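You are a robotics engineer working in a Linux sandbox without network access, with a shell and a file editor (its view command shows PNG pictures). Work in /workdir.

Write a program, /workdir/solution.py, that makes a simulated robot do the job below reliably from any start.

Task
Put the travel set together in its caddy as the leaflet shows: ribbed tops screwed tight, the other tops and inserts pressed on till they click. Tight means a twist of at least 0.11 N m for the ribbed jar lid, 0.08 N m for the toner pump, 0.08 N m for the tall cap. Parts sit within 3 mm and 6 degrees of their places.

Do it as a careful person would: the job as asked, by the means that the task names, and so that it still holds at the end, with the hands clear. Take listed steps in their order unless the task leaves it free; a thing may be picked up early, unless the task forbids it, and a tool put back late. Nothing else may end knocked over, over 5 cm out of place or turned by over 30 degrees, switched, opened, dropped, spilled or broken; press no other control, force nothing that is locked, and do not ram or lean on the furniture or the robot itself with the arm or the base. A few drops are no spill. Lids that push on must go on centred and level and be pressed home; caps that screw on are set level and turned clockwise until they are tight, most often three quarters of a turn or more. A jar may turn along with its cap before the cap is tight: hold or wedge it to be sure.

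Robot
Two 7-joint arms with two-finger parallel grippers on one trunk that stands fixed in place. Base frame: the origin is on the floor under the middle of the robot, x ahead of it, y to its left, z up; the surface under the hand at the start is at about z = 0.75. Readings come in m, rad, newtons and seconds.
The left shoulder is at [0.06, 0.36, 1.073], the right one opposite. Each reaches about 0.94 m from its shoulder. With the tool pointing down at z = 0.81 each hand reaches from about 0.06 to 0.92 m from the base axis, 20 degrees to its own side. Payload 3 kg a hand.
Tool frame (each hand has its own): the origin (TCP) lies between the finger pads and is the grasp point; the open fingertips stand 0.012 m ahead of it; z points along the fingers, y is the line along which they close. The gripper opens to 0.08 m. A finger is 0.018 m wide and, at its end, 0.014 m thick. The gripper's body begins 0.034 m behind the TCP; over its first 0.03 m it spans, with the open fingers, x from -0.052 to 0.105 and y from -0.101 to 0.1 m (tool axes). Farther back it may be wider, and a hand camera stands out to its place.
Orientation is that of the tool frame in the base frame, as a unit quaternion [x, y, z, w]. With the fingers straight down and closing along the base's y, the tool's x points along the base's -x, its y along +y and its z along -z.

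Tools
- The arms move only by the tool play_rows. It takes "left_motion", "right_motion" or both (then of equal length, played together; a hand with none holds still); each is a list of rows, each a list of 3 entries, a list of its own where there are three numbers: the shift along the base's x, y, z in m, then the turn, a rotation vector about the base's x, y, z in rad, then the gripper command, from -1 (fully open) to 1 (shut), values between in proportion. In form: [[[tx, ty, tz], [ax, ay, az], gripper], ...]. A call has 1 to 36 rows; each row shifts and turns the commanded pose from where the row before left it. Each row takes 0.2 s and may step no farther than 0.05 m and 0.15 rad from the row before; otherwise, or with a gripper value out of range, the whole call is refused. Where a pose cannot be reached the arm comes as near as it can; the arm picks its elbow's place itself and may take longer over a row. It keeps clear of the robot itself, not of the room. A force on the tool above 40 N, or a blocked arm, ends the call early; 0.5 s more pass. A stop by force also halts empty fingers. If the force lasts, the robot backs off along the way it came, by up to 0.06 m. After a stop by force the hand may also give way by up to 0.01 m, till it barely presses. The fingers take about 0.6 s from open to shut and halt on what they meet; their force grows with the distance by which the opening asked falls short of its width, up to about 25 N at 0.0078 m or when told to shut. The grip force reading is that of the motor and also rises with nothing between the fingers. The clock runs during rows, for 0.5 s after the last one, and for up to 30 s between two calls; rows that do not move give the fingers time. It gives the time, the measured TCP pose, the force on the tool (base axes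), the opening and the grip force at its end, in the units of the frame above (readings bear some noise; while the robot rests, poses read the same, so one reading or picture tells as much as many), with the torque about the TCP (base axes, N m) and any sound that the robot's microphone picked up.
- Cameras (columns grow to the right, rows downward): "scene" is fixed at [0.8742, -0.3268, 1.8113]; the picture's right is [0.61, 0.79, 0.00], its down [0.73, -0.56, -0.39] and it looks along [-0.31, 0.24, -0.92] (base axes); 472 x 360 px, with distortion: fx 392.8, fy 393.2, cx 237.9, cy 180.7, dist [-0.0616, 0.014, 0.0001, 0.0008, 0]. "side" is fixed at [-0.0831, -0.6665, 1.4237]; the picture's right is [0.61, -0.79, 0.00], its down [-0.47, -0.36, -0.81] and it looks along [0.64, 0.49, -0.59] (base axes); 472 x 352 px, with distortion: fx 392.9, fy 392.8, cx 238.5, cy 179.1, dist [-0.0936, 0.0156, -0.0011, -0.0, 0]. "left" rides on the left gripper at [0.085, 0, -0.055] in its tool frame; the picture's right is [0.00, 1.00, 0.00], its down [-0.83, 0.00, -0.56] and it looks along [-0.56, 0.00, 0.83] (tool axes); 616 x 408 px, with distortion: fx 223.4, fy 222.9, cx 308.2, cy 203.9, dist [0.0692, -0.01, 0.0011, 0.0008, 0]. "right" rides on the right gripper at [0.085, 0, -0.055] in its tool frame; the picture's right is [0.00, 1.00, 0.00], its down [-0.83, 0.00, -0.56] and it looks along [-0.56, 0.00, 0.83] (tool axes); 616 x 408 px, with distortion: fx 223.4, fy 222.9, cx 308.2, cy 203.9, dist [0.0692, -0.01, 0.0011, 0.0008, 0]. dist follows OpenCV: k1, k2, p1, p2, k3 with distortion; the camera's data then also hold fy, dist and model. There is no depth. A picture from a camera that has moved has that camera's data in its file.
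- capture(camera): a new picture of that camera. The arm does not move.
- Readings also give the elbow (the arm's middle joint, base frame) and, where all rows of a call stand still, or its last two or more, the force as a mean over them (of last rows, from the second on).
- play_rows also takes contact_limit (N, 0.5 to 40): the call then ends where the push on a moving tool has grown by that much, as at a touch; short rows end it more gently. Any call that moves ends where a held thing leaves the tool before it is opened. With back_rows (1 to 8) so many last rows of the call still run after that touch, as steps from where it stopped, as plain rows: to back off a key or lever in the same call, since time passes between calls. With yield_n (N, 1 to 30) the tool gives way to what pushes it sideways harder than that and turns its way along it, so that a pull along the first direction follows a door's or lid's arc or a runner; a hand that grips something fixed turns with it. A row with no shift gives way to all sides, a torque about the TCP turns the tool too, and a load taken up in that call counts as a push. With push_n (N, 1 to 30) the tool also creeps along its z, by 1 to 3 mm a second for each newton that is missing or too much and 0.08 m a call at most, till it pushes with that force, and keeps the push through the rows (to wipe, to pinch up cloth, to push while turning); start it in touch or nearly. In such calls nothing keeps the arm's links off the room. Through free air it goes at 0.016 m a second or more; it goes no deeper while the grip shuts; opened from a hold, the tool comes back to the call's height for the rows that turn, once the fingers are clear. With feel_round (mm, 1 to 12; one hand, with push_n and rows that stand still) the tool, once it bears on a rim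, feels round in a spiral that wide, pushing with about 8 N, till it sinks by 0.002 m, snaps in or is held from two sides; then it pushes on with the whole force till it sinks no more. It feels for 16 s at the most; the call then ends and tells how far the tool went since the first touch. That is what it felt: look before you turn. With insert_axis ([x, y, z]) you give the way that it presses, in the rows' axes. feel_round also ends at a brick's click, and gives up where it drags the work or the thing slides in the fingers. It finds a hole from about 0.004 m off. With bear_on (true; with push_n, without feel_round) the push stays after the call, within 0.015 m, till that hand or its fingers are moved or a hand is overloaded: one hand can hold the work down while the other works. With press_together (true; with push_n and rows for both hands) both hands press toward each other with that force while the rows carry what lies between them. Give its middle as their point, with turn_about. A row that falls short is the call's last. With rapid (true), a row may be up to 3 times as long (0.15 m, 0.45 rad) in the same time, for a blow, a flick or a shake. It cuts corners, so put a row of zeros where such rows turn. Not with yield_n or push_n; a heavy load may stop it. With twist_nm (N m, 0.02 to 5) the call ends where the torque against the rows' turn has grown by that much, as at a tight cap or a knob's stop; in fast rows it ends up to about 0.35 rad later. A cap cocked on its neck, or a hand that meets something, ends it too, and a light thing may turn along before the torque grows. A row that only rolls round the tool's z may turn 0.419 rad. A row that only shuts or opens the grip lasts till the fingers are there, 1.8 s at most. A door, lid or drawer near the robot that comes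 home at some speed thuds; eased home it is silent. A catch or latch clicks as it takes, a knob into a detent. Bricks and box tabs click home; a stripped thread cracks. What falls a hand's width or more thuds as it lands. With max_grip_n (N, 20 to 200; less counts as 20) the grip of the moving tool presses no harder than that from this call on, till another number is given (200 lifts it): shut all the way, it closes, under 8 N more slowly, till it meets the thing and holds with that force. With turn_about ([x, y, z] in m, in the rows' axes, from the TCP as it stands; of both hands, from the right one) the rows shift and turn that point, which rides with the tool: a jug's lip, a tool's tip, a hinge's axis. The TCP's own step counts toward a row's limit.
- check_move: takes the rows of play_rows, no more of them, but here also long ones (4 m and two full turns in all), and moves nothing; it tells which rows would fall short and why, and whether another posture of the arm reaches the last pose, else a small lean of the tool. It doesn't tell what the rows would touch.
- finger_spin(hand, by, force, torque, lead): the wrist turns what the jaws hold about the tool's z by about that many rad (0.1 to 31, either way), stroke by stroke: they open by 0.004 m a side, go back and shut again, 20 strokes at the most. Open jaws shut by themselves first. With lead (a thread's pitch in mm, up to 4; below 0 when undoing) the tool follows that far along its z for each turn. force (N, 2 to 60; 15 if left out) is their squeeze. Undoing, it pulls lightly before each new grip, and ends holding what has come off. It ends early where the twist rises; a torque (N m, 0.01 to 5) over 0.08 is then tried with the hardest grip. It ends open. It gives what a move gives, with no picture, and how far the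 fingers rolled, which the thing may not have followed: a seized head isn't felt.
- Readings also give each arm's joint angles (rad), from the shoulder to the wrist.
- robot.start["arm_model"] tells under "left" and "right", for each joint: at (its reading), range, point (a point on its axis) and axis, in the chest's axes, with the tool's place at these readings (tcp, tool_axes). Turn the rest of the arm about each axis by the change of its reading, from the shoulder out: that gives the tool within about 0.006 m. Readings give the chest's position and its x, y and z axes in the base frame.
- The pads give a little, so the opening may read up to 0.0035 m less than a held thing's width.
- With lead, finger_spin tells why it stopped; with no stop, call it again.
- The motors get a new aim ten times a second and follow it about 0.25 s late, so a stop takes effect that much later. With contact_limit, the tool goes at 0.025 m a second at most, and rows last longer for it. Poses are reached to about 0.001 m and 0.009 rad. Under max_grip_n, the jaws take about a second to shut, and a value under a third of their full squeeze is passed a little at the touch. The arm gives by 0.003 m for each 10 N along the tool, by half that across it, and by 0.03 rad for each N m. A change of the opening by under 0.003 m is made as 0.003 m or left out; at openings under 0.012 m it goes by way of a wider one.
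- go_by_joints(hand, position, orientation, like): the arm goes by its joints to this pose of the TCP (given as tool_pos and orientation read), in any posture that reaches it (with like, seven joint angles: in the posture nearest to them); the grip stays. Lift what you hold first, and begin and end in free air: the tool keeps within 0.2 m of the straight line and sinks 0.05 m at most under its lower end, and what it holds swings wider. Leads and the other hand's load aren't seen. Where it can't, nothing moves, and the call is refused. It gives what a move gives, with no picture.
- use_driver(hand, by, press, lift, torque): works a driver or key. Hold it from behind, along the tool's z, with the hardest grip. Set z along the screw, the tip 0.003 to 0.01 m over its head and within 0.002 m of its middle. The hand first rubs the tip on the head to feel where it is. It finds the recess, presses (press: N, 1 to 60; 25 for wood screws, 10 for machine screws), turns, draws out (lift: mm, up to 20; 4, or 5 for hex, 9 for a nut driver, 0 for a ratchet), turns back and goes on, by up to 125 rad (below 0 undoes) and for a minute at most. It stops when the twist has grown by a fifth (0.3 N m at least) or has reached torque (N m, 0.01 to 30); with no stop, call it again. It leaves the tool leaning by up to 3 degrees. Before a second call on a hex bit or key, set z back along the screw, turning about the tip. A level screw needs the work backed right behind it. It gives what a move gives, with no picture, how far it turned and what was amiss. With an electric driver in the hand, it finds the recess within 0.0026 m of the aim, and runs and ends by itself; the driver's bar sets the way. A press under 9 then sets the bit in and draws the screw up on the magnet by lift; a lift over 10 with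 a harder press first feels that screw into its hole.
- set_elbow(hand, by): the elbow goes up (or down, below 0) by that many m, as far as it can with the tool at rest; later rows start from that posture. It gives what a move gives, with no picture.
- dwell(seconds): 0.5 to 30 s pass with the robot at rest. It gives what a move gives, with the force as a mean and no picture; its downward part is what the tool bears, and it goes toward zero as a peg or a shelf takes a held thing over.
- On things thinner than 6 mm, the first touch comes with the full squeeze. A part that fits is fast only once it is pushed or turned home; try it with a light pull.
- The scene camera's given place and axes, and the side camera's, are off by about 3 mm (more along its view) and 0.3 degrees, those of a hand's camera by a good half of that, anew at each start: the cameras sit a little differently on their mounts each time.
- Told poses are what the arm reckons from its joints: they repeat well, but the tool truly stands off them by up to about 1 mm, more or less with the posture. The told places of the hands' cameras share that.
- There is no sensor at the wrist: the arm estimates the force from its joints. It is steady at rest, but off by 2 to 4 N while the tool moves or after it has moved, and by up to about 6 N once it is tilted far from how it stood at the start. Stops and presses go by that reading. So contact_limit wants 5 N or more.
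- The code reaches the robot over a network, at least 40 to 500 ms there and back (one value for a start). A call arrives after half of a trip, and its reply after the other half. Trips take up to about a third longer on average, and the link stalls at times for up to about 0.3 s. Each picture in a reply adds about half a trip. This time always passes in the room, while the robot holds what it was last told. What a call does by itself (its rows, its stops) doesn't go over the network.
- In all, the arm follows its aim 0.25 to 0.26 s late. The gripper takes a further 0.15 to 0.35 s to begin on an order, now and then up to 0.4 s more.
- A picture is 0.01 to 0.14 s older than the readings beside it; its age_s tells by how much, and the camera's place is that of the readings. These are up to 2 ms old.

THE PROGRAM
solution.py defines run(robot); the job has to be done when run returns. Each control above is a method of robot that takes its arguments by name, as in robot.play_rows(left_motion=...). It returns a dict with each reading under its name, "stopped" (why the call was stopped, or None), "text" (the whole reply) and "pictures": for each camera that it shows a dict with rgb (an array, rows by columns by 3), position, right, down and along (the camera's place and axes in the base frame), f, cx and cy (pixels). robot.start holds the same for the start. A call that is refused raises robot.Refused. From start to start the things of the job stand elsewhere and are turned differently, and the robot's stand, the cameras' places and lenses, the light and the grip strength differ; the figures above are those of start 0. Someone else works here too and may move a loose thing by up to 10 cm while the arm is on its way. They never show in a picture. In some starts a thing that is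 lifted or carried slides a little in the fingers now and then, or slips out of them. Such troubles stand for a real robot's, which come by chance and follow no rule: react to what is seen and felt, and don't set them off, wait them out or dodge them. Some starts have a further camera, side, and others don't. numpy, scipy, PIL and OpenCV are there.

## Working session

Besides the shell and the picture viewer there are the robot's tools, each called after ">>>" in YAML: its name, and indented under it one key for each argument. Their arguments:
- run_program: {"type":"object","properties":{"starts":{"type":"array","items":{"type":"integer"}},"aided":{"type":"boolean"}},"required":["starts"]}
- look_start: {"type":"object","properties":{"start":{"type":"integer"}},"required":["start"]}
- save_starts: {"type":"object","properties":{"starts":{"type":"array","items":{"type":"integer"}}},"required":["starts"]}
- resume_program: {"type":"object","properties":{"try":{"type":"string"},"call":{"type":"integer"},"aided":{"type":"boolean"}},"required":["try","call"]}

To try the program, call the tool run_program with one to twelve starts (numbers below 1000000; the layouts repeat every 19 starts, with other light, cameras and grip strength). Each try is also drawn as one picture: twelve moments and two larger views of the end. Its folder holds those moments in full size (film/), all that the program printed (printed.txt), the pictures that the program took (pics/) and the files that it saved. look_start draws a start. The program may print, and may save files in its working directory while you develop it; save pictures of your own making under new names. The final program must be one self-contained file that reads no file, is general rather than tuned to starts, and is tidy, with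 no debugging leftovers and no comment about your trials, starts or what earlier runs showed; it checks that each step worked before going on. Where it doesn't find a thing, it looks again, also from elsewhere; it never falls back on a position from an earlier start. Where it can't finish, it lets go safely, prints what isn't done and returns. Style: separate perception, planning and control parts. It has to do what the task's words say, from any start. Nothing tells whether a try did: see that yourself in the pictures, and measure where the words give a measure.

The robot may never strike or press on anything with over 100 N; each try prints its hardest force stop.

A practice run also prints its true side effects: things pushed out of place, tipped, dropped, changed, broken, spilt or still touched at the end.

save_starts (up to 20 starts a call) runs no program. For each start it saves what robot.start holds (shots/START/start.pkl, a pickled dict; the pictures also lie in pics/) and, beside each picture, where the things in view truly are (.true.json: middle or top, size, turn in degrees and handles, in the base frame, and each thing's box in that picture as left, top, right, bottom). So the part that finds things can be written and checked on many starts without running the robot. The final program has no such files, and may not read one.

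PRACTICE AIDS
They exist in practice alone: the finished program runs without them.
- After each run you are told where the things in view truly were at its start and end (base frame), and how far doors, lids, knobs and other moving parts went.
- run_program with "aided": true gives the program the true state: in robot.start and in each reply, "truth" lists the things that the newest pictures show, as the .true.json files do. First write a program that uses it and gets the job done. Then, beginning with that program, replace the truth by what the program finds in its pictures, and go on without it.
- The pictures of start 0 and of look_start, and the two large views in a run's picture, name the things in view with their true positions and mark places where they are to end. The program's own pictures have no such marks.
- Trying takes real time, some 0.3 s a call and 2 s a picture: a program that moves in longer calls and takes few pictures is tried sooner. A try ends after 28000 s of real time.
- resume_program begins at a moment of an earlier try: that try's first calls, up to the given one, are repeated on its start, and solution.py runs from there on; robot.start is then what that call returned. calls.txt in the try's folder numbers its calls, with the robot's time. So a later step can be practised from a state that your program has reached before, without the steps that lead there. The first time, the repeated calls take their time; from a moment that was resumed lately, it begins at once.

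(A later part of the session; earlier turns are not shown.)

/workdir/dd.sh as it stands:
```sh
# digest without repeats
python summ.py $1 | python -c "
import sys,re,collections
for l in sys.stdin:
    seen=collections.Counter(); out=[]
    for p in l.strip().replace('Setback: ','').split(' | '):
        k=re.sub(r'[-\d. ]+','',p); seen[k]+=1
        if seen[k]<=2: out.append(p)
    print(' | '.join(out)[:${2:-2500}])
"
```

>>> run_program:
  starts: [3,13,44,46,50,53,55,40,48,54,56,49]
  aided: true

```text
start 3: the program ran to its end; ended at 1516 s after 727 calls; force stops 0; side effects: ts roller on the floor; picture: runs/034_start3/film.png
truly, at the start (base frame, m): travel caddy middle [0.49, -0.116, 0.762], turned 117.0 degrees; square jar middle [0.484, 0.093, 0.776], turned 155.0 degrees; cream refill middle [0.435, 0.169, 0.779], turned 167.0 degrees; toner bottle middle [0.609, 0.207, 0.798], turned 175.0 degrees; lip balm middle [0.503, 0.194, 0.781], turned -37.0 degrees; roller bottle middle [0.583, 0.15, 0.788], turned -90.0 degrees; roller ball middle [0.46, -0.269, 0.766], turned 12.0 degrees; talc shaker middle [0.577, -0.288, 0.789], turned 24.0 degrees; brush handle middle [0.544, -0.358, 0.783], turned 49.0 degrees; ribbed jar lid middle [0.415, 0.073, 0.767], turned -90.0 degrees; toner pump middle [0.526, 0.269, 0.769], turned 20.0 degrees; pump button middle [0.41, 0.21, 0.763], turned -90.0 degrees; narrow cover middle [0.637, 0.089, 0.764], turned -99.0 degrees; balm cap middle [0.483, 0.286, 0.767], turned 89.0 degrees; ball holder middle [0.563, 0.099, 0.766], turned 82.0 degrees; tall cap middle [0.395, -0.427, 0.774], turned -29.0 degrees
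truly, at the end (base frame, m): travel caddy middle [0.492, -0.116, 0.762], turned 117.0 degrees; square jar middle [0.553, -0.16, 0.776], turned 119.0 degrees; cream refill middle [0.552, -0.16, 0.783], turned 61.0 degrees; toner bottle middle [0.493, -0.193, 0.798], turned -154.0 degrees; lip balm middle [0.522, -0.101, 0.781], turned -40.0 degrees; roller bottle middle [0.162, 1.112, 0.018], turned 28.0 degrees; roller ball middle [0.46, -0.268, 0.766], turned 12.0 degrees; talc shaker middle [0.43, -0.071, 0.789], turned 79.0 degrees; brush handle middle [0.491, -0.039, 0.783], turned 104.0 degrees; ribbed jar lid middle [0.553, -0.16, 0.8], turned 158.0 degrees; toner pump middle [0.493, -0.193, 0.815], turned 34.0 degrees; pump button middle [0.493, -0.193, 0.857], turned -177.0 degrees; narrow cover middle [0.493, -0.193, 0.857], turned 142.0 degrees; balm cap middle [0.522, -0.101, 0.8], turned 45.0 degrees; ball holder middle [0.563, 0.099, 0.766], turned 82.0 degrees; tall cap middle [0.395, -0.427, 0.774], turned -29.0 degrees
t=1516 cpu=145 setbacks=4 Not done: roller bottle, ball holder, roller ball, tall cap.

start 13: the program ran to its end; ended at 1117 s after 596 calls; force stops 0; side effects: none; picture: runs/034_start13/film.png
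truly, at the start (base frame, m): travel caddy middle [0.359, -0.069, 0.762], turned -92.0 degrees; square jar middle [0.367, 0.14, 0.776], turned -173.0 degrees; cream refill middle [0.321, 0.213, 0.779], turned 71.0 degrees; toner bottle middle [0.428, 0.121, 0.798], turned -91.0 degrees; lip balm middle [0.249, 0.166, 0.781], turned 170.0 degrees; roller bottle middle [0.406, 0.263, 0.788], turned -169.0 degrees; roller ball middle [0.251, -0.239, 0.766], turned 48.0 degrees; talc shaker middle [0.417, -0.309, 0.789], turned 142.0 degrees; brush handle middle [0.459, -0.185, 0.762], turned -177.0 degrees; ribbed jar lid middle [0.263, 0.094, 0.767], turned 52.0 degrees; toner pump middle [0.463, 0.299, 0.763], turned -152.0 degrees; pump button middle [0.299, 0.279, 0.763], turned 123.0 degrees; narrow cover middle [0.26, 0.3, 0.768], turned -92.0 degrees; balm cap middle [0.355, 0.309, 0.767], turned -113.0 degrees; ball holder middle [0.449, 0.193, 0.766], turned -104.0 degrees; tall cap middle [0.282, -0.375, 0.774], turned 28.0 degrees
truly, at the end (base frame, m): travel caddy middle [0.359, -0.071, 0.762], turned -93.0 degrees; square jar middle [0.328, -0.001, 0.776], turned -4.0 degrees; cream refill middle [0.329, -0.001, 0.783], turned 75.0 degrees; toner bottle middle [0.396, -0.005, 0.798], turned -92.0 degrees; lip balm middle [0.326, -0.069, 0.781], turned 116.0 degrees; roller bottle middle [0.393, -0.072, 0.788], turned 9.0 degrees; roller ball middle [0.393, -0.072, 0.833], turned -40.0 degrees; talc shaker middle [0.39, -0.142, 0.789], turned 156.0 degrees; brush handle middle [0.322, -0.137, 0.783], turned 22.0 degrees; ribbed jar lid middle [0.328, -0.001, 0.8], turned -51.0 degrees; toner pump middle [0.396, -0.005, 0.815], turned -148.0 degrees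; pump button middle [0.396, -0.005, 0.857], turned 51.0 degrees; narrow cover middle [0.396, -0.005, 0.857], turned -169.0 degrees; balm cap middle [0.326, -0.069, 0.8], turned -58.0 degrees; tall cap middle [0.393, -0.072, 0.831], turned -179.0 degrees; talc sifter middle [0.39, -0.142, 0.824], turned 62.0 degrees
t=1117 cpu=77 setbacks=1 The travel set is complete.

start 44: the program ran to its end; ended at 1020 s after 549 calls; force stops 0; side effects: none; picture: runs/034_start44/film.png
truly, at the start (base frame, m): travel caddy middle [0.494, -0.01, 0.762], turned -83.0 degrees; square jar middle [0.5, 0.215, 0.776], turned -8.0 degrees; cream refill middle [0.502, 0.151, 0.779], turned 23.0 degrees; toner bottle middle [0.575, 0.19, 0.798], turned -92.0 degrees; lip balm middle [0.568, 0.331, 0.781], turned -17.0 degrees; roller bottle middle [0.562, 0.242, 0.788], turned 97.0 degrees; roller ball middle [0.53, -0.352, 0.766], turned -17.0 degrees; talc shaker middle [0.549, -0.13, 0.783], turned 12.0 degrees; brush handle middle [0.609, -0.154, 0.777], turned 173.0 degrees; ribbed jar lid middle [0.403, 0.162, 0.767], turned -152.0 degrees; toner pump middle [0.501, 0.422, 0.763], turned -55.0 degrees; pump button middle [0.609, 0.322, 0.763], turned 116.0 degrees; narrow cover middle [0.636, 0.387, 0.763], turned 85.0 degrees; balm cap middle [0.619, 0.121, 0.761], turned -131.0 degrees; ball holder middle [0.514, 0.318, 0.766], turned 77.0 degrees; tall cap middle [0.392, -0.194, 0.774], turned -52.0 degrees
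truly, at the end (base frame, m): travel caddy middle [0.493, -0.009, 0.762], turned -84.0 degrees; square jar middle [0.452, 0.055, 0.776], turned 1.0 degrees; cream refill middle [0.453, 0.055, 0.783], turned 11.0 degrees; toner bottle middle [0.52, 0.062, 0.798], turned -86.0 degrees; lip balm middle [0.459, -0.012, 0.781], turned -41.0 degrees; roller bottle middle [0.527, -0.006, 0.788], turned -103.0 degrees; roller ball middle [0.528, -0.006, 0.833], turned -124.0 degrees; talc shaker middle [0.535, -0.073, 0.789], turned 13.0 degrees; brush handle middle [0.467, -0.081, 0.783], turned -161.0 degrees; ribbed jar lid middle [0.452, 0.055, 0.8], turned 87.0 degrees; toner pump middle [0.52, 0.062, 0.815], turned -92.0 degrees; pump button middle [0.52, 0.062, 0.857], turned 62.0 degrees; narrow cover middle [0.52, 0.062, 0.857], turned -43.0 degrees; balm cap middle [0.459, -0.012, 0.8], turned -158.0 degrees; ball holder middle [0.527, -0.006, 0.823], turned -133.0 degrees; tall cap middle [0.527, -0.006, 0.831], turned 99.0 degrees
t=1020 cpu=92 setbacks=0 The travel set is complete.

start 46: the program ran to its end; ended at 1052 s after 531 calls; force stops 0; side effects: none; picture: runs/034_start46/film.png
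truly, at the start (base frame, m): travel caddy middle [0.548, -0.129, 0.762], turned -91.0 degrees; square jar middle [0.487, 0.053, 0.776], turned 111.0 degrees; cream refill middle [0.398, 0.17, 0.779], turned -158.0 degrees; toner bottle middle [0.567, 0.085, 0.798], turned -88.0 degrees; lip balm middle [0.548, 0.194, 0.781], turned 152.0 degrees; roller bottle middle [0.466, 0.167, 0.788], turned 113.0 degrees; roller ball middle [0.473, -0.304, 0.766], turned -14.0 degrees; talc shaker middle [0.459, -0.455, 0.789], turned 121.0 degrees; brush handle middle [0.517, -0.272, 0.783], turned 107.0 degrees; ribbed jar lid middle [0.4, 0.079, 0.767], turned -88.0 degrees; toner pump middle [0.569, 0.328, 0.763], turned 71.0 degrees; pump button middle [0.407, 0.224, 0.763], turned -143.0 degrees; narrow cover middle [0.424, 0.329, 0.763], turned 2.0 degrees; balm cap middle [0.512, 0.272, 0.767], turned 44.0 degrees; ball holder middle [0.565, 0.014, 0.76], turned -6.0 degrees; tall cap middle [0.535, -0.353, 0.774], turned 82.0 degrees
truly, at the end (base frame, m): travel caddy middle [0.548, -0.129, 0.762], turned -92.0 degrees; square jar middle [0.517, -0.06, 0.776], turned 173.0 degrees; cream refill middle [0.516, -0.06, 0.783], turned 172.0 degrees; toner bottle middle [0.584, -0.063, 0.798], turned -91.0 degrees; lip balm middle [0.515, -0.128, 0.781], turned 126.0 degrees; roller bottle middle [0.582, -0.13, 0.788], turned 10.0 degrees; roller ball middle [0.582, -0.131, 0.833], turned 11.0 degrees; talc shaker middle [0.579, -0.198, 0.789], turned 135.0 degrees; brush handle middle [0.513, -0.196, 0.783], turned 123.0 degrees; ribbed jar lid middle [0.517, -0.06, 0.8], turned 160.0 degrees; toner pump middle [0.584, -0.063, 0.815], turned 151.0 degrees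; pump button middle [0.584, -0.063, 0.857], turned 162.0 degrees; narrow cover middle [0.584, -0.063, 0.857], turned 171.0 degrees; balm cap middle [0.515, -0.128, 0.8], turned 92.0 degrees; ball holder middle [0.582, -0.13, 0.823], turned -77.0 degrees; tall cap middle [0.582, -0.13, 0.831], turned -30.0 degrees
t=1052 cpu=64 setbacks=1 The travel set is complete.

start 50: the program ran to its end; ended at 1139 s after 554 calls; force stops 0; side effects: none; picture: runs/034_start50/film.png
truly, at the start (base frame, m): travel caddy middle [0.63, 0.067, 0.762], turned 169.0 degrees; square jar middle [0.621, 0.205, 0.776], turned -70.0 degrees; cream refill middle [0.548, 0.315, 0.779], turned -154.0 degrees; toner bottle middle [0.712, 0.193, 0.798], turned -22.0 degrees; lip balm middle [0.664, 0.377, 0.781], turned -146.0 degrees; roller bottle middle [0.741, 0.318, 0.778], turned 60.0 degrees; roller ball middle [0.63, -0.308, 0.766], turned 160.0 degrees; talc shaker middle [0.49, -0.302, 0.789], turned 162.0 degrees; brush handle middle [0.635, -0.216, 0.783], turned -162.0 degrees; ribbed jar lid middle [0.494, 0.211, 0.767], turned -148.0 degrees; toner pump middle [0.716, 0.412, 0.763], turned -150.0 degrees; pump button middle [0.623, 0.265, 0.763], turned -153.0 degrees; narrow cover middle [0.491, 0.433, 0.768], turned -51.0 degrees; balm cap middle [0.658, 0.448, 0.767], turned -142.0 degrees; ball holder middle [0.635, 0.318, 0.766], turned -64.0 degrees; tall cap middle [0.566, -0.1, 0.768], turned -1.0 degrees
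truly, at the end (base frame, m): travel caddy middle [0.63, 0.067, 0.762], turned 168.0 degrees; square jar middle [0.703, 0.085, 0.776], turned -13.0 degrees; cream refill middle [0.704, 0.086, 0.783], turned -142.0 degrees; toner bottle middle [0.69, 0.019, 0.798], turned -102.0 degrees; lip balm middle [0.637, 0.101, 0.781], turned 169.0 degrees; roller bottle middle [0.623, 0.034, 0.788], turned 149.0 degrees; roller ball middle [0.623, 0.034, 0.833], turned 140.0 degrees; talc shaker middle [0.557, 0.048, 0.789], turned -174.0 degrees; brush handle middle [0.571, 0.114, 0.783], turned -149.0 degrees; ribbed jar lid middle [0.703, 0.085, 0.8], turned 142.0 degrees; toner pump middle [0.69, 0.019, 0.815], turned -33.0 degrees; pump button middle [0.69, 0.019, 0.857], turned -143.0 degrees; narrow cover middle [0.69, 0.019, 0.857], turned -46.0 degrees; balm cap middle [0.637, 0.101, 0.8], turned 122.0 degrees; ball holder middle [0.623, 0.034, 0.823], turned -176.0 degrees; tall cap middle [0.623, 0.034, 0.831], turned -176.0 degrees
t=1139 cpu=71 setbacks=1 The travel set is complete.

start 53: the program ran to its end; ended at 1266 s after 697 calls; force stops 0; side effects: none; picture: runs/034_start53/film.png
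truly, at the start (base frame, m): travel caddy middle [0.644, -0.154, 0.762], turned 170.0 degrees; square jar middle [0.539, 0.154, 0.776], turned 87.0 degrees; cream refill middle [0.552, 0.085, 0.779], turned 46.0 degrees; toner bottle middle [0.618, 0.139, 0.798], turned 127.0 degrees; lip balm middle [0.735, 0.231, 0.781], turned -85.0 degrees; roller bottle middle [0.725, 0.064, 0.788], turned 14.0 degrees; roller ball middle [0.581, -0.445, 0.766], turned 122.0 degrees; talc shaker middle [0.724, -0.379, 0.789], turned -118.0 degrees; brush handle middle [0.595, -0.323, 0.783], turned 150.0 degrees; ribbed jar lid middle [0.555, 0.013, 0.765], turned -79.0 degrees; toner pump middle [0.633, 0.273, 0.769], turned -161.0 degrees; pump button middle [0.698, 0.211, 0.763], turned 80.0 degrees; narrow cover middle [0.571, 0.311, 0.766], turned 51.0 degrees; balm cap middle [0.574, 0.246, 0.767], turned -52.0 degrees; ball holder middle [0.701, 0.01, 0.76], turned -88.0 degrees; tall cap middle [0.536, -0.443, 0.774], turned 2.0 degrees
truly, at the end (base frame, m): travel caddy middle [0.646, -0.154, 0.762], turned 170.0 degrees; square jar middle [0.719, -0.133, 0.776], turned 81.0 degrees; cream refill middle [0.72, -0.133, 0.783], turned 9.0 degrees; toner bottle middle [0.708, -0.198, 0.798], turned 80.0 degrees; lip balm middle [0.652, -0.12, 0.781], turned -88.0 degrees; roller bottle middle [0.64, -0.187, 0.788], turned -54.0 degrees; roller ball middle [0.64, -0.187, 0.833], turned 74.0 degrees; talc shaker middle [0.572, -0.176, 0.789], turned -96.0 degrees; brush handle middle [0.585, -0.108, 0.783], turned -169.0 degrees; ribbed jar lid middle [0.719, -0.133, 0.8], turned 157.0 degrees; toner pump middle [0.708, -0.198, 0.819], turned 125.0 degrees;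 pump button middle [0.698, 0.211, 0.763], turned 80.0 degrees; narrow cover middle [0.571, 0.311, 0.766], turned 51.0 degrees; balm cap middle [0.652, -0.12, 0.8], turned -108.0 degrees; ball holder middle [0.64, -0.187, 0.823], turned 121.0 degrees; tall cap middle [0.64, -0.187, 0.831], turned 176.0 degrees
t=1266 cpu=161 setbacks=2 Not done: toner pump, pump button, narrow cover.

start 55: the program ran to its end; ended at 1041 s after 564 calls; force stops 0; side effects: none; picture: runs/034_start55/film.png
truly, at the start (base frame, m): travel caddy middle [0.491, -0.014, 0.762], turned 156.0 degrees; square jar middle [0.62, 0.191, 0.776], turned 65.0 degrees; cream refill middle [0.547, 0.172, 0.779], turned 151.0 degrees; toner bottle middle [0.477, 0.245, 0.798], turned -136.0 degrees; lip balm middle [0.549, 0.09, 0.76], turned 0.0 degrees; roller bottle middle [0.584, 0.308, 0.788], turned -14.0 degrees; roller ball middle [0.396, -0.315, 0.766], turned -35.0 degrees; talc shaker middle [0.549, -0.327, 0.789], turned 102.0 degrees; brush handle middle [0.464, -0.218, 0.783], turned -155.0 degrees; ribbed jar lid middle [0.415, 0.173, 0.767], turned -90.0 degrees; toner pump middle [0.47, 0.354, 0.769], turned -91.0 degrees; pump button middle [0.389, 0.293, 0.763], turned 43.0 degrees; narrow cover middle [0.366, 0.401, 0.765], turned -2.0 degrees; balm cap middle [0.496, 0.418, 0.76], turned 178.0 degrees; ball holder middle [0.554, 0.233, 0.766], turned -99.0 degrees; tall cap middle [0.53, -0.21, 0.774], turned -54.0 degrees
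truly, at the end (base frame, m): travel caddy middle [0.491, -0.014, 0.762], turned 155.0 degrees; square jar middle [0.567, -0.012, 0.776], turned 64.0 degrees; cream refill middle [0.567, -0.013, 0.783], turned 109.0 degrees; toner bottle middle [0.539, -0.074, 0.798], turned 154.0 degrees; lip balm middle [0.506, 0.018, 0.781], turned -123.0 degrees; roller bottle middle [0.477, -0.044, 0.788], turned -116.0 degrees; roller ball middle [0.477, -0.043, 0.833], turned -141.0 degrees; talc shaker middle [0.416, -0.015, 0.789], turned 173.0 degrees; brush handle middle [0.444, 0.047, 0.783], turned -111.0 degrees; ribbed jar lid middle [0.567, -0.012, 0.8], turned 126.0 degrees; toner pump middle [0.539, -0.074, 0.815], turned 22.0 degrees; pump button middle [0.539, -0.074, 0.857], turned 36.0 degrees; narrow cover middle [0.539, -0.074, 0.857], turned -55.0 degrees; balm cap middle [0.506, 0.018, 0.8], turned 23.0 degrees; ball holder middle [0.477, -0.044, 0.823], turned 109.0 degrees; tall cap middle [0.477, -0.044, 0.831], turned 116.0 degrees
t=1041 cpu=64 setbacks=0 The travel set is complete.

start 40: the program ran to its end; ended at 880 s after 490 calls; force stops 0; side effects: none; picture: runs/034_start40/film.png
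truly, at the start (base frame, m): travel caddy middle [0.557, -0.102, 0.762], turned -93.0 degrees; square jar middle [0.514, 0.055, 0.776], turned -175.0 degrees; cream refill middle [0.389, 0.123, 0.779], turned -168.0 degrees; toner bottle middle [0.602, 0.198, 0.798], turned 93.0 degrees; lip balm middle [0.576, 0.09, 0.781], turned -180.0 degrees; roller bottle middle [0.543, 0.182, 0.788], turned 123.0 degrees; roller ball middle [0.479, -0.325, 0.766], turned -46.0 degrees; talc shaker middle [0.599, -0.318, 0.789], turned 16.0 degrees; brush handle middle [0.397, -0.435, 0.783], turned 161.0 degrees; ribbed jar lid middle [0.411, 0.03, 0.767], turned -155.0 degrees; toner pump middle [0.524, 0.292, 0.769], turned -59.0 degrees; pump button middle [0.438, 0.214, 0.763], turned 90.0 degrees; narrow cover middle [0.443, 0.269, 0.768], turned -59.0 degrees; balm cap middle [0.386, 0.281, 0.767], turned 30.0 degrees; ball holder middle [0.434, 0.172, 0.766], turned -23.0 degrees; tall cap middle [0.47, -0.382, 0.774], turned 142.0 degrees
truly, at the end (base frame, m): travel caddy middle [0.558, -0.102, 0.762], turned -94.0 degrees; square jar middle [0.528, -0.032, 0.776], turned 177.0 degrees; cream refill middle [0.529, -0.032, 0.783], turned -133.0 degrees; toner bottle middle [0.597, -0.037, 0.798], turned -5.0 degrees; lip balm middle [0.524, -0.099, 0.781], turned -161.0 degrees; roller bottle middle [0.591, -0.104, 0.788], turned 18.0 degrees; roller ball middle [0.591, -0.104, 0.833], turned -153.0 degrees; talc shaker middle [0.587, -0.172, 0.789], turned 18.0 degrees; brush handle middle [0.519, -0.167, 0.783], turned -130.0 degrees; ribbed jar lid middle [0.528, -0.032, 0.8], turned 122.0 degrees; toner pump middle [0.597, -0.037, 0.815], turned 36.0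 degrees; pump button middle [0.597, -0.037, 0.857], turned 68.0 degrees; narrow cover middle [0.597, -0.037, 0.857], turned -127.0 degrees; balm cap middle [0.524, -0.099, 0.8], turned 16.0 degrees; ball holder middle [0.591, -0.104, 0.823], turned -158.0 degrees; tall cap middle [0.591, -0.104, 0.831], turned -3.0 degrees
t=880 cpu=48 setbacks=1 The travel set is complete.

start 48: the program ran to its end; ended at 940 s after 501 calls; force stops 0; side effects: none; picture: runs/034_start48/film.png
truly, at the start (base frame, m): travel caddy middle [0.551, -0.071, 0.762], turned -89.0 degrees; square jar middle [0.5, 0.123, 0.776], turned -90.0 degrees; cream refill middle [0.427, 0.213, 0.779], turned -135.0 degrees; toner bottle middle [0.594, 0.086, 0.798], turned 96.0 degrees; lip balm middle [0.529, 0.061, 0.775], turned 39.0 degrees; roller bottle middle [0.58, 0.181, 0.788], turned 33.0 degrees; roller ball middle [0.499, -0.316, 0.766], turned 137.0 degrees; talc shaker middle [0.555, -0.223, 0.789], turned 96.0 degrees; brush handle middle [0.57, -0.404, 0.783], turned -124.0 degrees; ribbed jar lid middle [0.404, 0.115, 0.767], turned -96.0 degrees; toner pump middle [0.616, 0.243, 0.763], turned -174.0 degrees; pump button middle [0.434, 0.275, 0.763], turned 158.0 degrees; narrow cover middle [0.533, 0.311, 0.768], turned 177.0 degrees; balm cap middle [0.414, 0.311, 0.767], turned -86.0 degrees; ball holder middle [0.521, 0.225, 0.766], turned -134.0 degrees; tall cap middle [0.394, -0.201, 0.768], turned -62.0 degrees
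truly, at the end (base frame, m): travel caddy middle [0.55, -0.073, 0.762], turned -91.0 degrees; square jar middle [0.517, -0.005, 0.776], turned 174.0 degrees; cream refill middle [0.517, -0.005, 0.783], turned 175.0 degrees; toner bottle middle [0.586, -0.006, 0.798], turned 89.0 degrees; lip balm middle [0.517, -0.073, 0.781], turned 23.0 degrees; roller bottle middle [0.585, -0.074, 0.788], turned 180.0 degrees; roller ball middle [0.585, -0.074, 0.833], turned 17.0 degrees; talc shaker middle [0.583, -0.141, 0.789], turned 112.0 degrees; brush handle middle [0.516, -0.14, 0.783], turned -71.0 degrees; ribbed jar lid middle [0.517, -0.005, 0.8], turned 152.0 degrees; toner pump middle [0.586, -0.006, 0.815], turned 19.0 degrees; pump button middle [0.586, -0.006, 0.857], turned 96.0 degrees; narrow cover middle [0.586, -0.006, 0.857], turned 150.0 degrees; balm cap middle [0.517, -0.073, 0.8], turned -78.0 degrees; ball holder middle [0.585, -0.074, 0.823], turned 55.0 degrees; tall cap middle [0.585, -0.074, 0.831], turned 66.0 degrees
t=939 cpu=46 setbacks=0 The travel set is complete.

start 54: the program ran to its end; ended at 1062 s after 516 calls; force stops 0; side effects: none; picture: runs/034_start54/film.png
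truly, at the start (base frame, m): travel caddy middle [0.59, -0.02, 0.762], turned -90.0 degrees; square jar middle [0.526, 0.248, 0.776], turned 179.0 degrees; cream refill middle [0.571, 0.17, 0.779], turned 108.0 degrees; toner bottle middle [0.634, 0.134, 0.798], turned 107.0 degrees; lip balm middle [0.586, 0.24, 0.781], turned -115.0 degrees; roller bottle middle [0.656, 0.287, 0.788], turned -170.0 degrees; roller ball middle [0.487, -0.231, 0.766], turned 20.0 degrees; talc shaker middle [0.49, -0.332, 0.789], turned 86.0 degrees; brush handle middle [0.622, -0.154, 0.777], turned 102.0 degrees; ribbed jar lid middle [0.465, 0.173, 0.767], turned -90.0 degrees; toner pump middle [0.455, 0.345, 0.769], turned -72.0 degrees; pump button middle [0.584, 0.319, 0.763], turned -11.0 degrees; narrow cover middle [0.524, 0.372, 0.768], turned 154.0 degrees; balm cap middle [0.405, 0.404, 0.76], turned 68.0 degrees; ball holder middle [0.439, 0.112, 0.76], turned 163.0 degrees; tall cap middle [0.504, -0.157, 0.772], turned 110.0 degrees
truly, at the end (base frame, m): travel caddy middle [0.591, -0.019, 0.762], turned -91.0 degrees; square jar middle [0.558, 0.05, 0.776], turned 84.0 degrees; cream refill middle [0.558, 0.05, 0.783], turned 90.0 degrees; toner bottle middle [0.626, 0.049, 0.798], turned 89.0 degrees; lip balm middle [0.557, -0.018, 0.781], turned -146.0 degrees; roller bottle middle [0.625, -0.019, 0.788], turned 39.0 degrees; roller ball middle [0.625, -0.019, 0.833], turned -29.0 degrees; talc shaker middle [0.624, -0.088, 0.789], turned 106.0 degrees; brush handle middle [0.557, -0.086, 0.783], turned 115.0 degrees; ribbed jar lid middle [0.558, 0.05, 0.8], turned 172.0 degrees; toner pump middle [0.626, 0.049, 0.815], turned -150.0 degrees; pump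 button middle [0.626, 0.049, 0.857], turned -26.0 degrees; narrow cover middle [0.626, 0.049, 0.857], turned 147.0 degrees; balm cap middle [0.557, -0.018, 0.8], turned 11.0 degrees; ball holder middle [0.625, -0.019, 0.823], turned 43.0 degrees; tall cap middle [0.625, -0.019, 0.831], turned -108.0 degrees
t=1062 cpu=61 setbacks=2 The travel set is complete.

start 56: the program ran to its end; ended at 937 s after 499 calls; force stops 0; side effects: none; picture: runs/034_start56/film.png
truly, at the start (base frame, m): travel caddy middle [0.579, -0.083, 0.762], turned -91.0 degrees; square jar middle [0.55, 0.123, 0.776], turned -90.0 degrees; cream refill middle [0.46, 0.195, 0.779], turned -90.0 degrees; toner bottle middle [0.512, 0.216, 0.798], turned -91.0 degrees; lip balm middle [0.608, 0.104, 0.781], turned 43.0 degrees; roller bottle middle [0.593, 0.253, 0.788], turned -161.0 degrees; roller ball middle [0.596, -0.233, 0.766], turned -131.0 degrees; talc shaker middle [0.656, -0.242, 0.789], turned 84.0 degrees; brush handle middle [0.52, -0.358, 0.783], turned -98.0 degrees; ribbed jar lid middle [0.475, 0.076, 0.767], turned 173.0 degrees; toner pump middle [0.604, 0.305, 0.769], turned -159.0 degrees; pump button middle [0.5, 0.261, 0.763], turned 54.0 degrees; narrow cover middle [0.498, 0.314, 0.768], turned -53.0 degrees; balm cap middle [0.414, 0.164, 0.764], turned 171.0 degrees; ball holder middle [0.653, 0.215, 0.766], turned 70.0 degrees; tall cap middle [0.489, -0.297, 0.774], turned 165.0 degrees
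truly, at the end (base frame, m): travel caddy middle [0.578, -0.082, 0.762], turned -93.0 degrees; square jar middle [0.547, -0.013, 0.776], turned -95.0 degrees; cream refill middle [0.548, -0.013, 0.783], turned -136.0 degrees; toner bottle middle [0.615, -0.016, 0.798], turned -92.0 degrees; lip balm middle [0.544, -0.08, 0.781], turned 7.0 degrees; roller bottle middle [0.612, -0.084, 0.788], turned 52.0 degrees; roller ball middle [0.612, -0.084, 0.833], turned 121.0 degrees; talc shaker middle [0.609, -0.152, 0.789], turned 98.0 degrees; brush handle middle [0.542, -0.148, 0.783], turned -55.0 degrees; ribbed jar lid middle [0.547, -0.013, 0.8], turned 104.0 degrees; toner pump middle [0.615, -0.016, 0.815], turned -81.0 degrees; pump button middle [0.615, -0.016, 0.857], turned 66.0 degrees; narrow cover middle [0.615, -0.016, 0.857], turned -47.0 degrees; balm cap middle [0.544, -0.08, 0.8], turned 132.0 degrees; ball holder middle [0.612, -0.084, 0.823], turned -128.0 degrees; tall cap middle [0.612, -0.084, 0.831], turned -10.0 degrees
t=937 cpu=48 setbacks=0 The travel set is complete.

start 49: the program ran to its end; ended at 968 s after 509 calls; force stops 0; side effects: none; picture: runs/034_start49/film.png
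truly, at the start (base frame, m): travel caddy middle [0.582, -0.078, 0.762], turned -90.0 degrees; square jar middle [0.535, 0.075, 0.776], turned -62.0 degrees; cream refill middle [0.634, 0.096, 0.779], turned 66.0 degrees; toner bottle middle [0.483, 0.245, 0.798], turned 11.0 degrees; lip balm middle [0.562, 0.161, 0.781], turned 164.0 degrees; roller bottle middle [0.657, 0.185, 0.788], turned -125.0 degrees; roller ball middle [0.625, -0.344, 0.766], turned -118.0 degrees; talc shaker middle [0.645, -0.275, 0.789], turned -117.0 degrees; brush handle middle [0.572, -0.199, 0.775], turned -44.0 degrees; ribbed jar lid middle [0.465, 0.123, 0.767], turned -90.0 degrees; toner pump middle [0.641, 0.343, 0.769], turned 79.0 degrees; pump button middle [0.585, 0.196, 0.763], turned 178.0 degrees; narrow cover middle [0.562, 0.313, 0.768], turned 128.0 degrees; balm cap middle [0.508, 0.371, 0.76], turned -176.0 degrees; ball holder middle [0.566, 0.254, 0.766], turned 170.0 degrees; tall cap middle [0.446, -0.329, 0.774], turned -87.0 degrees
truly, at the end (base frame, m): travel caddy middle [0.587, -0.078, 0.762], turned -90.0 degrees; square jar middle [0.552, -0.01, 0.776], turned -95.0 degrees; cream refill middle [0.553, -0.01, 0.783], turned 40.0 degrees; toner bottle middle [0.621, -0.01, 0.798], turned 0.0 degrees; lip balm middle [0.553, -0.078, 0.781], turned 110.0 degrees; roller bottle middle [0.62, -0.077, 0.788], turned 65.0 degrees; roller ball middle [0.621, -0.077, 0.833], turned 135.0 degrees; talc shaker middle [0.621, -0.146, 0.789], turned -110.0 degrees; brush handle middle [0.553, -0.146, 0.783], turned -94.0 degrees; ribbed jar lid middle [0.552, -0.01, 0.8], turned 149.0 degrees; toner pump middle [0.621, -0.01, 0.815], turned -162.0 degrees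; pump button middle [0.621, -0.01, 0.857], turned 134.0 degrees; narrow cover middle [0.621, -0.01, 0.857], turned 64.0 degrees; balm cap middle [0.553, -0.078, 0.8], turned -29.0 degrees; ball holder middle [0.62, -0.077, 0.823], turned 72.0 degrees; tall cap middle [0.62, -0.077, 0.831], turned 70.0 degrees
t=968 cpu=75 setbacks=0 The travel set is complete.
```

```bash
cd /workdir; bash dd.sh 34_3; echo ------; bash dd.sh 34_53; ls runs | tail -15
```

```text
== 34_3 grip 44: 87 the brush head is not quite where it seemed to be. | 111 t228 confirm cream refill False: e=[-76.4  40.9   0.2] tilt 0/0 -> none | 111 the cream refill has been moved. | 111 search ('cream refill',) | 118 found cream refill e=[-0.8 -0.3  0.3] tilt 0/0 | 185 feel jar lid short 0.8 x3 | screw lid True 465/450 z800 | 259 the roller bottle slipped out of the fingers. | 259 search ('roller bottle',) | 266 found roller bottle none | 276 found roller bottle none | 292 heard thud | 316 found sifter p=[ 573. -411.  763.] tilt 0 | talc cap p=[ 495. -432.  766.] tilt 0 | roller ball e=[ 0.  -1.2 -0.2] tilt 0/0 | tall cap e=[ 0.4 -1.1 -0.3] tilt 0/0 | 316 search ('roller bottle',) | 381 plan toner pump:  stand w27 | screw pump True 555/542 z815 | 482 plan narrow cover:  floor w26 | 496 plan narrow cover:  floor w26 | 528 feel narrow cover short -1.0 x3 | ball holder e=[-0.4 -0.7 -0.2] tilt 0/0 | 589 found roller ball e=[ 0.2 -1.2 -0.4] tilt 0/0 | tall cap e=[ 0.5 -1.  -0.1] tilt 0/0 | ball holder e=[-0.5 -0.6 -0.4] tilt 0/0 | 673 found roller ball e=[ 0.3 -1.3 -0.4] tilt 0/0 | 692 found roller bottle e=[  341.1 -1325.1   790. ] tilt 38/90 | 692 plan roller bottle:  floor w34 | 699 t1456 confirm roller bottle False: e=[  341.1 -1325.1   790. ] tilt 38/90 -> none | 699 the roller bottle has been moved. |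 727 Not done: roller bottle, ball holder, roller ball, tall cap.
------
== 34_53 grip 42: 59 feel lip balm short 0.1 x3 | 148 t263 confirm balm cap False: e=[-88.7  18.4   0.6] tilt 0/0 -> none | 148 the balm cap has been moved. | 148 search ('balm cap',) | 154 found balm cap e=[-0.3 -0.2  0.6] tilt 0/0 | screw lid True 465/450 z800 | 318 plan toner pump:  floor w27 | 334 plan toner pump:  neck w27 | 357 t619 confirm toner pump False: e=[ 0.6  0.2 -0.2] tilt 0/0 -> none | 357 the toner pump has been moved. | 357 search ('toner pump',) | 363 found toner pump none | 373 found toner pump none | pump button e=[0.3 0.1 0.5] tilt 0/0 | narrow cover e=[-0.1  0.1  0.1] tilt 17/16 | 415 found talc cap p=[ 649. -423.  767.] tilt 0 | roller ball e=[ 0.5 -0.4 -0.3] tilt 0/0 | tall cap e=[ 0.5 -0.7  0.3] tilt 0/0 | 415 search ('toner pump',) | 455 feel talc cap short -0.1 x3 | 492 feel tall cap short 0.2 x3 | screw cap True 555/450 z831 | pump button e=[0.5 0.5 0.4] tilt 0/0 | narrow cover e=[-0.1  0.2 -0.2] tilt 17/16 | 697 Not done: toner pump, pump button, narrow cover.
033_start52
033_start53
033_start55
034_start13
034_start3
034_start40
034_start44
034_start46
034_start48
034_start49
034_start50
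034_start53
034_start54
034_start55
034_start56
```

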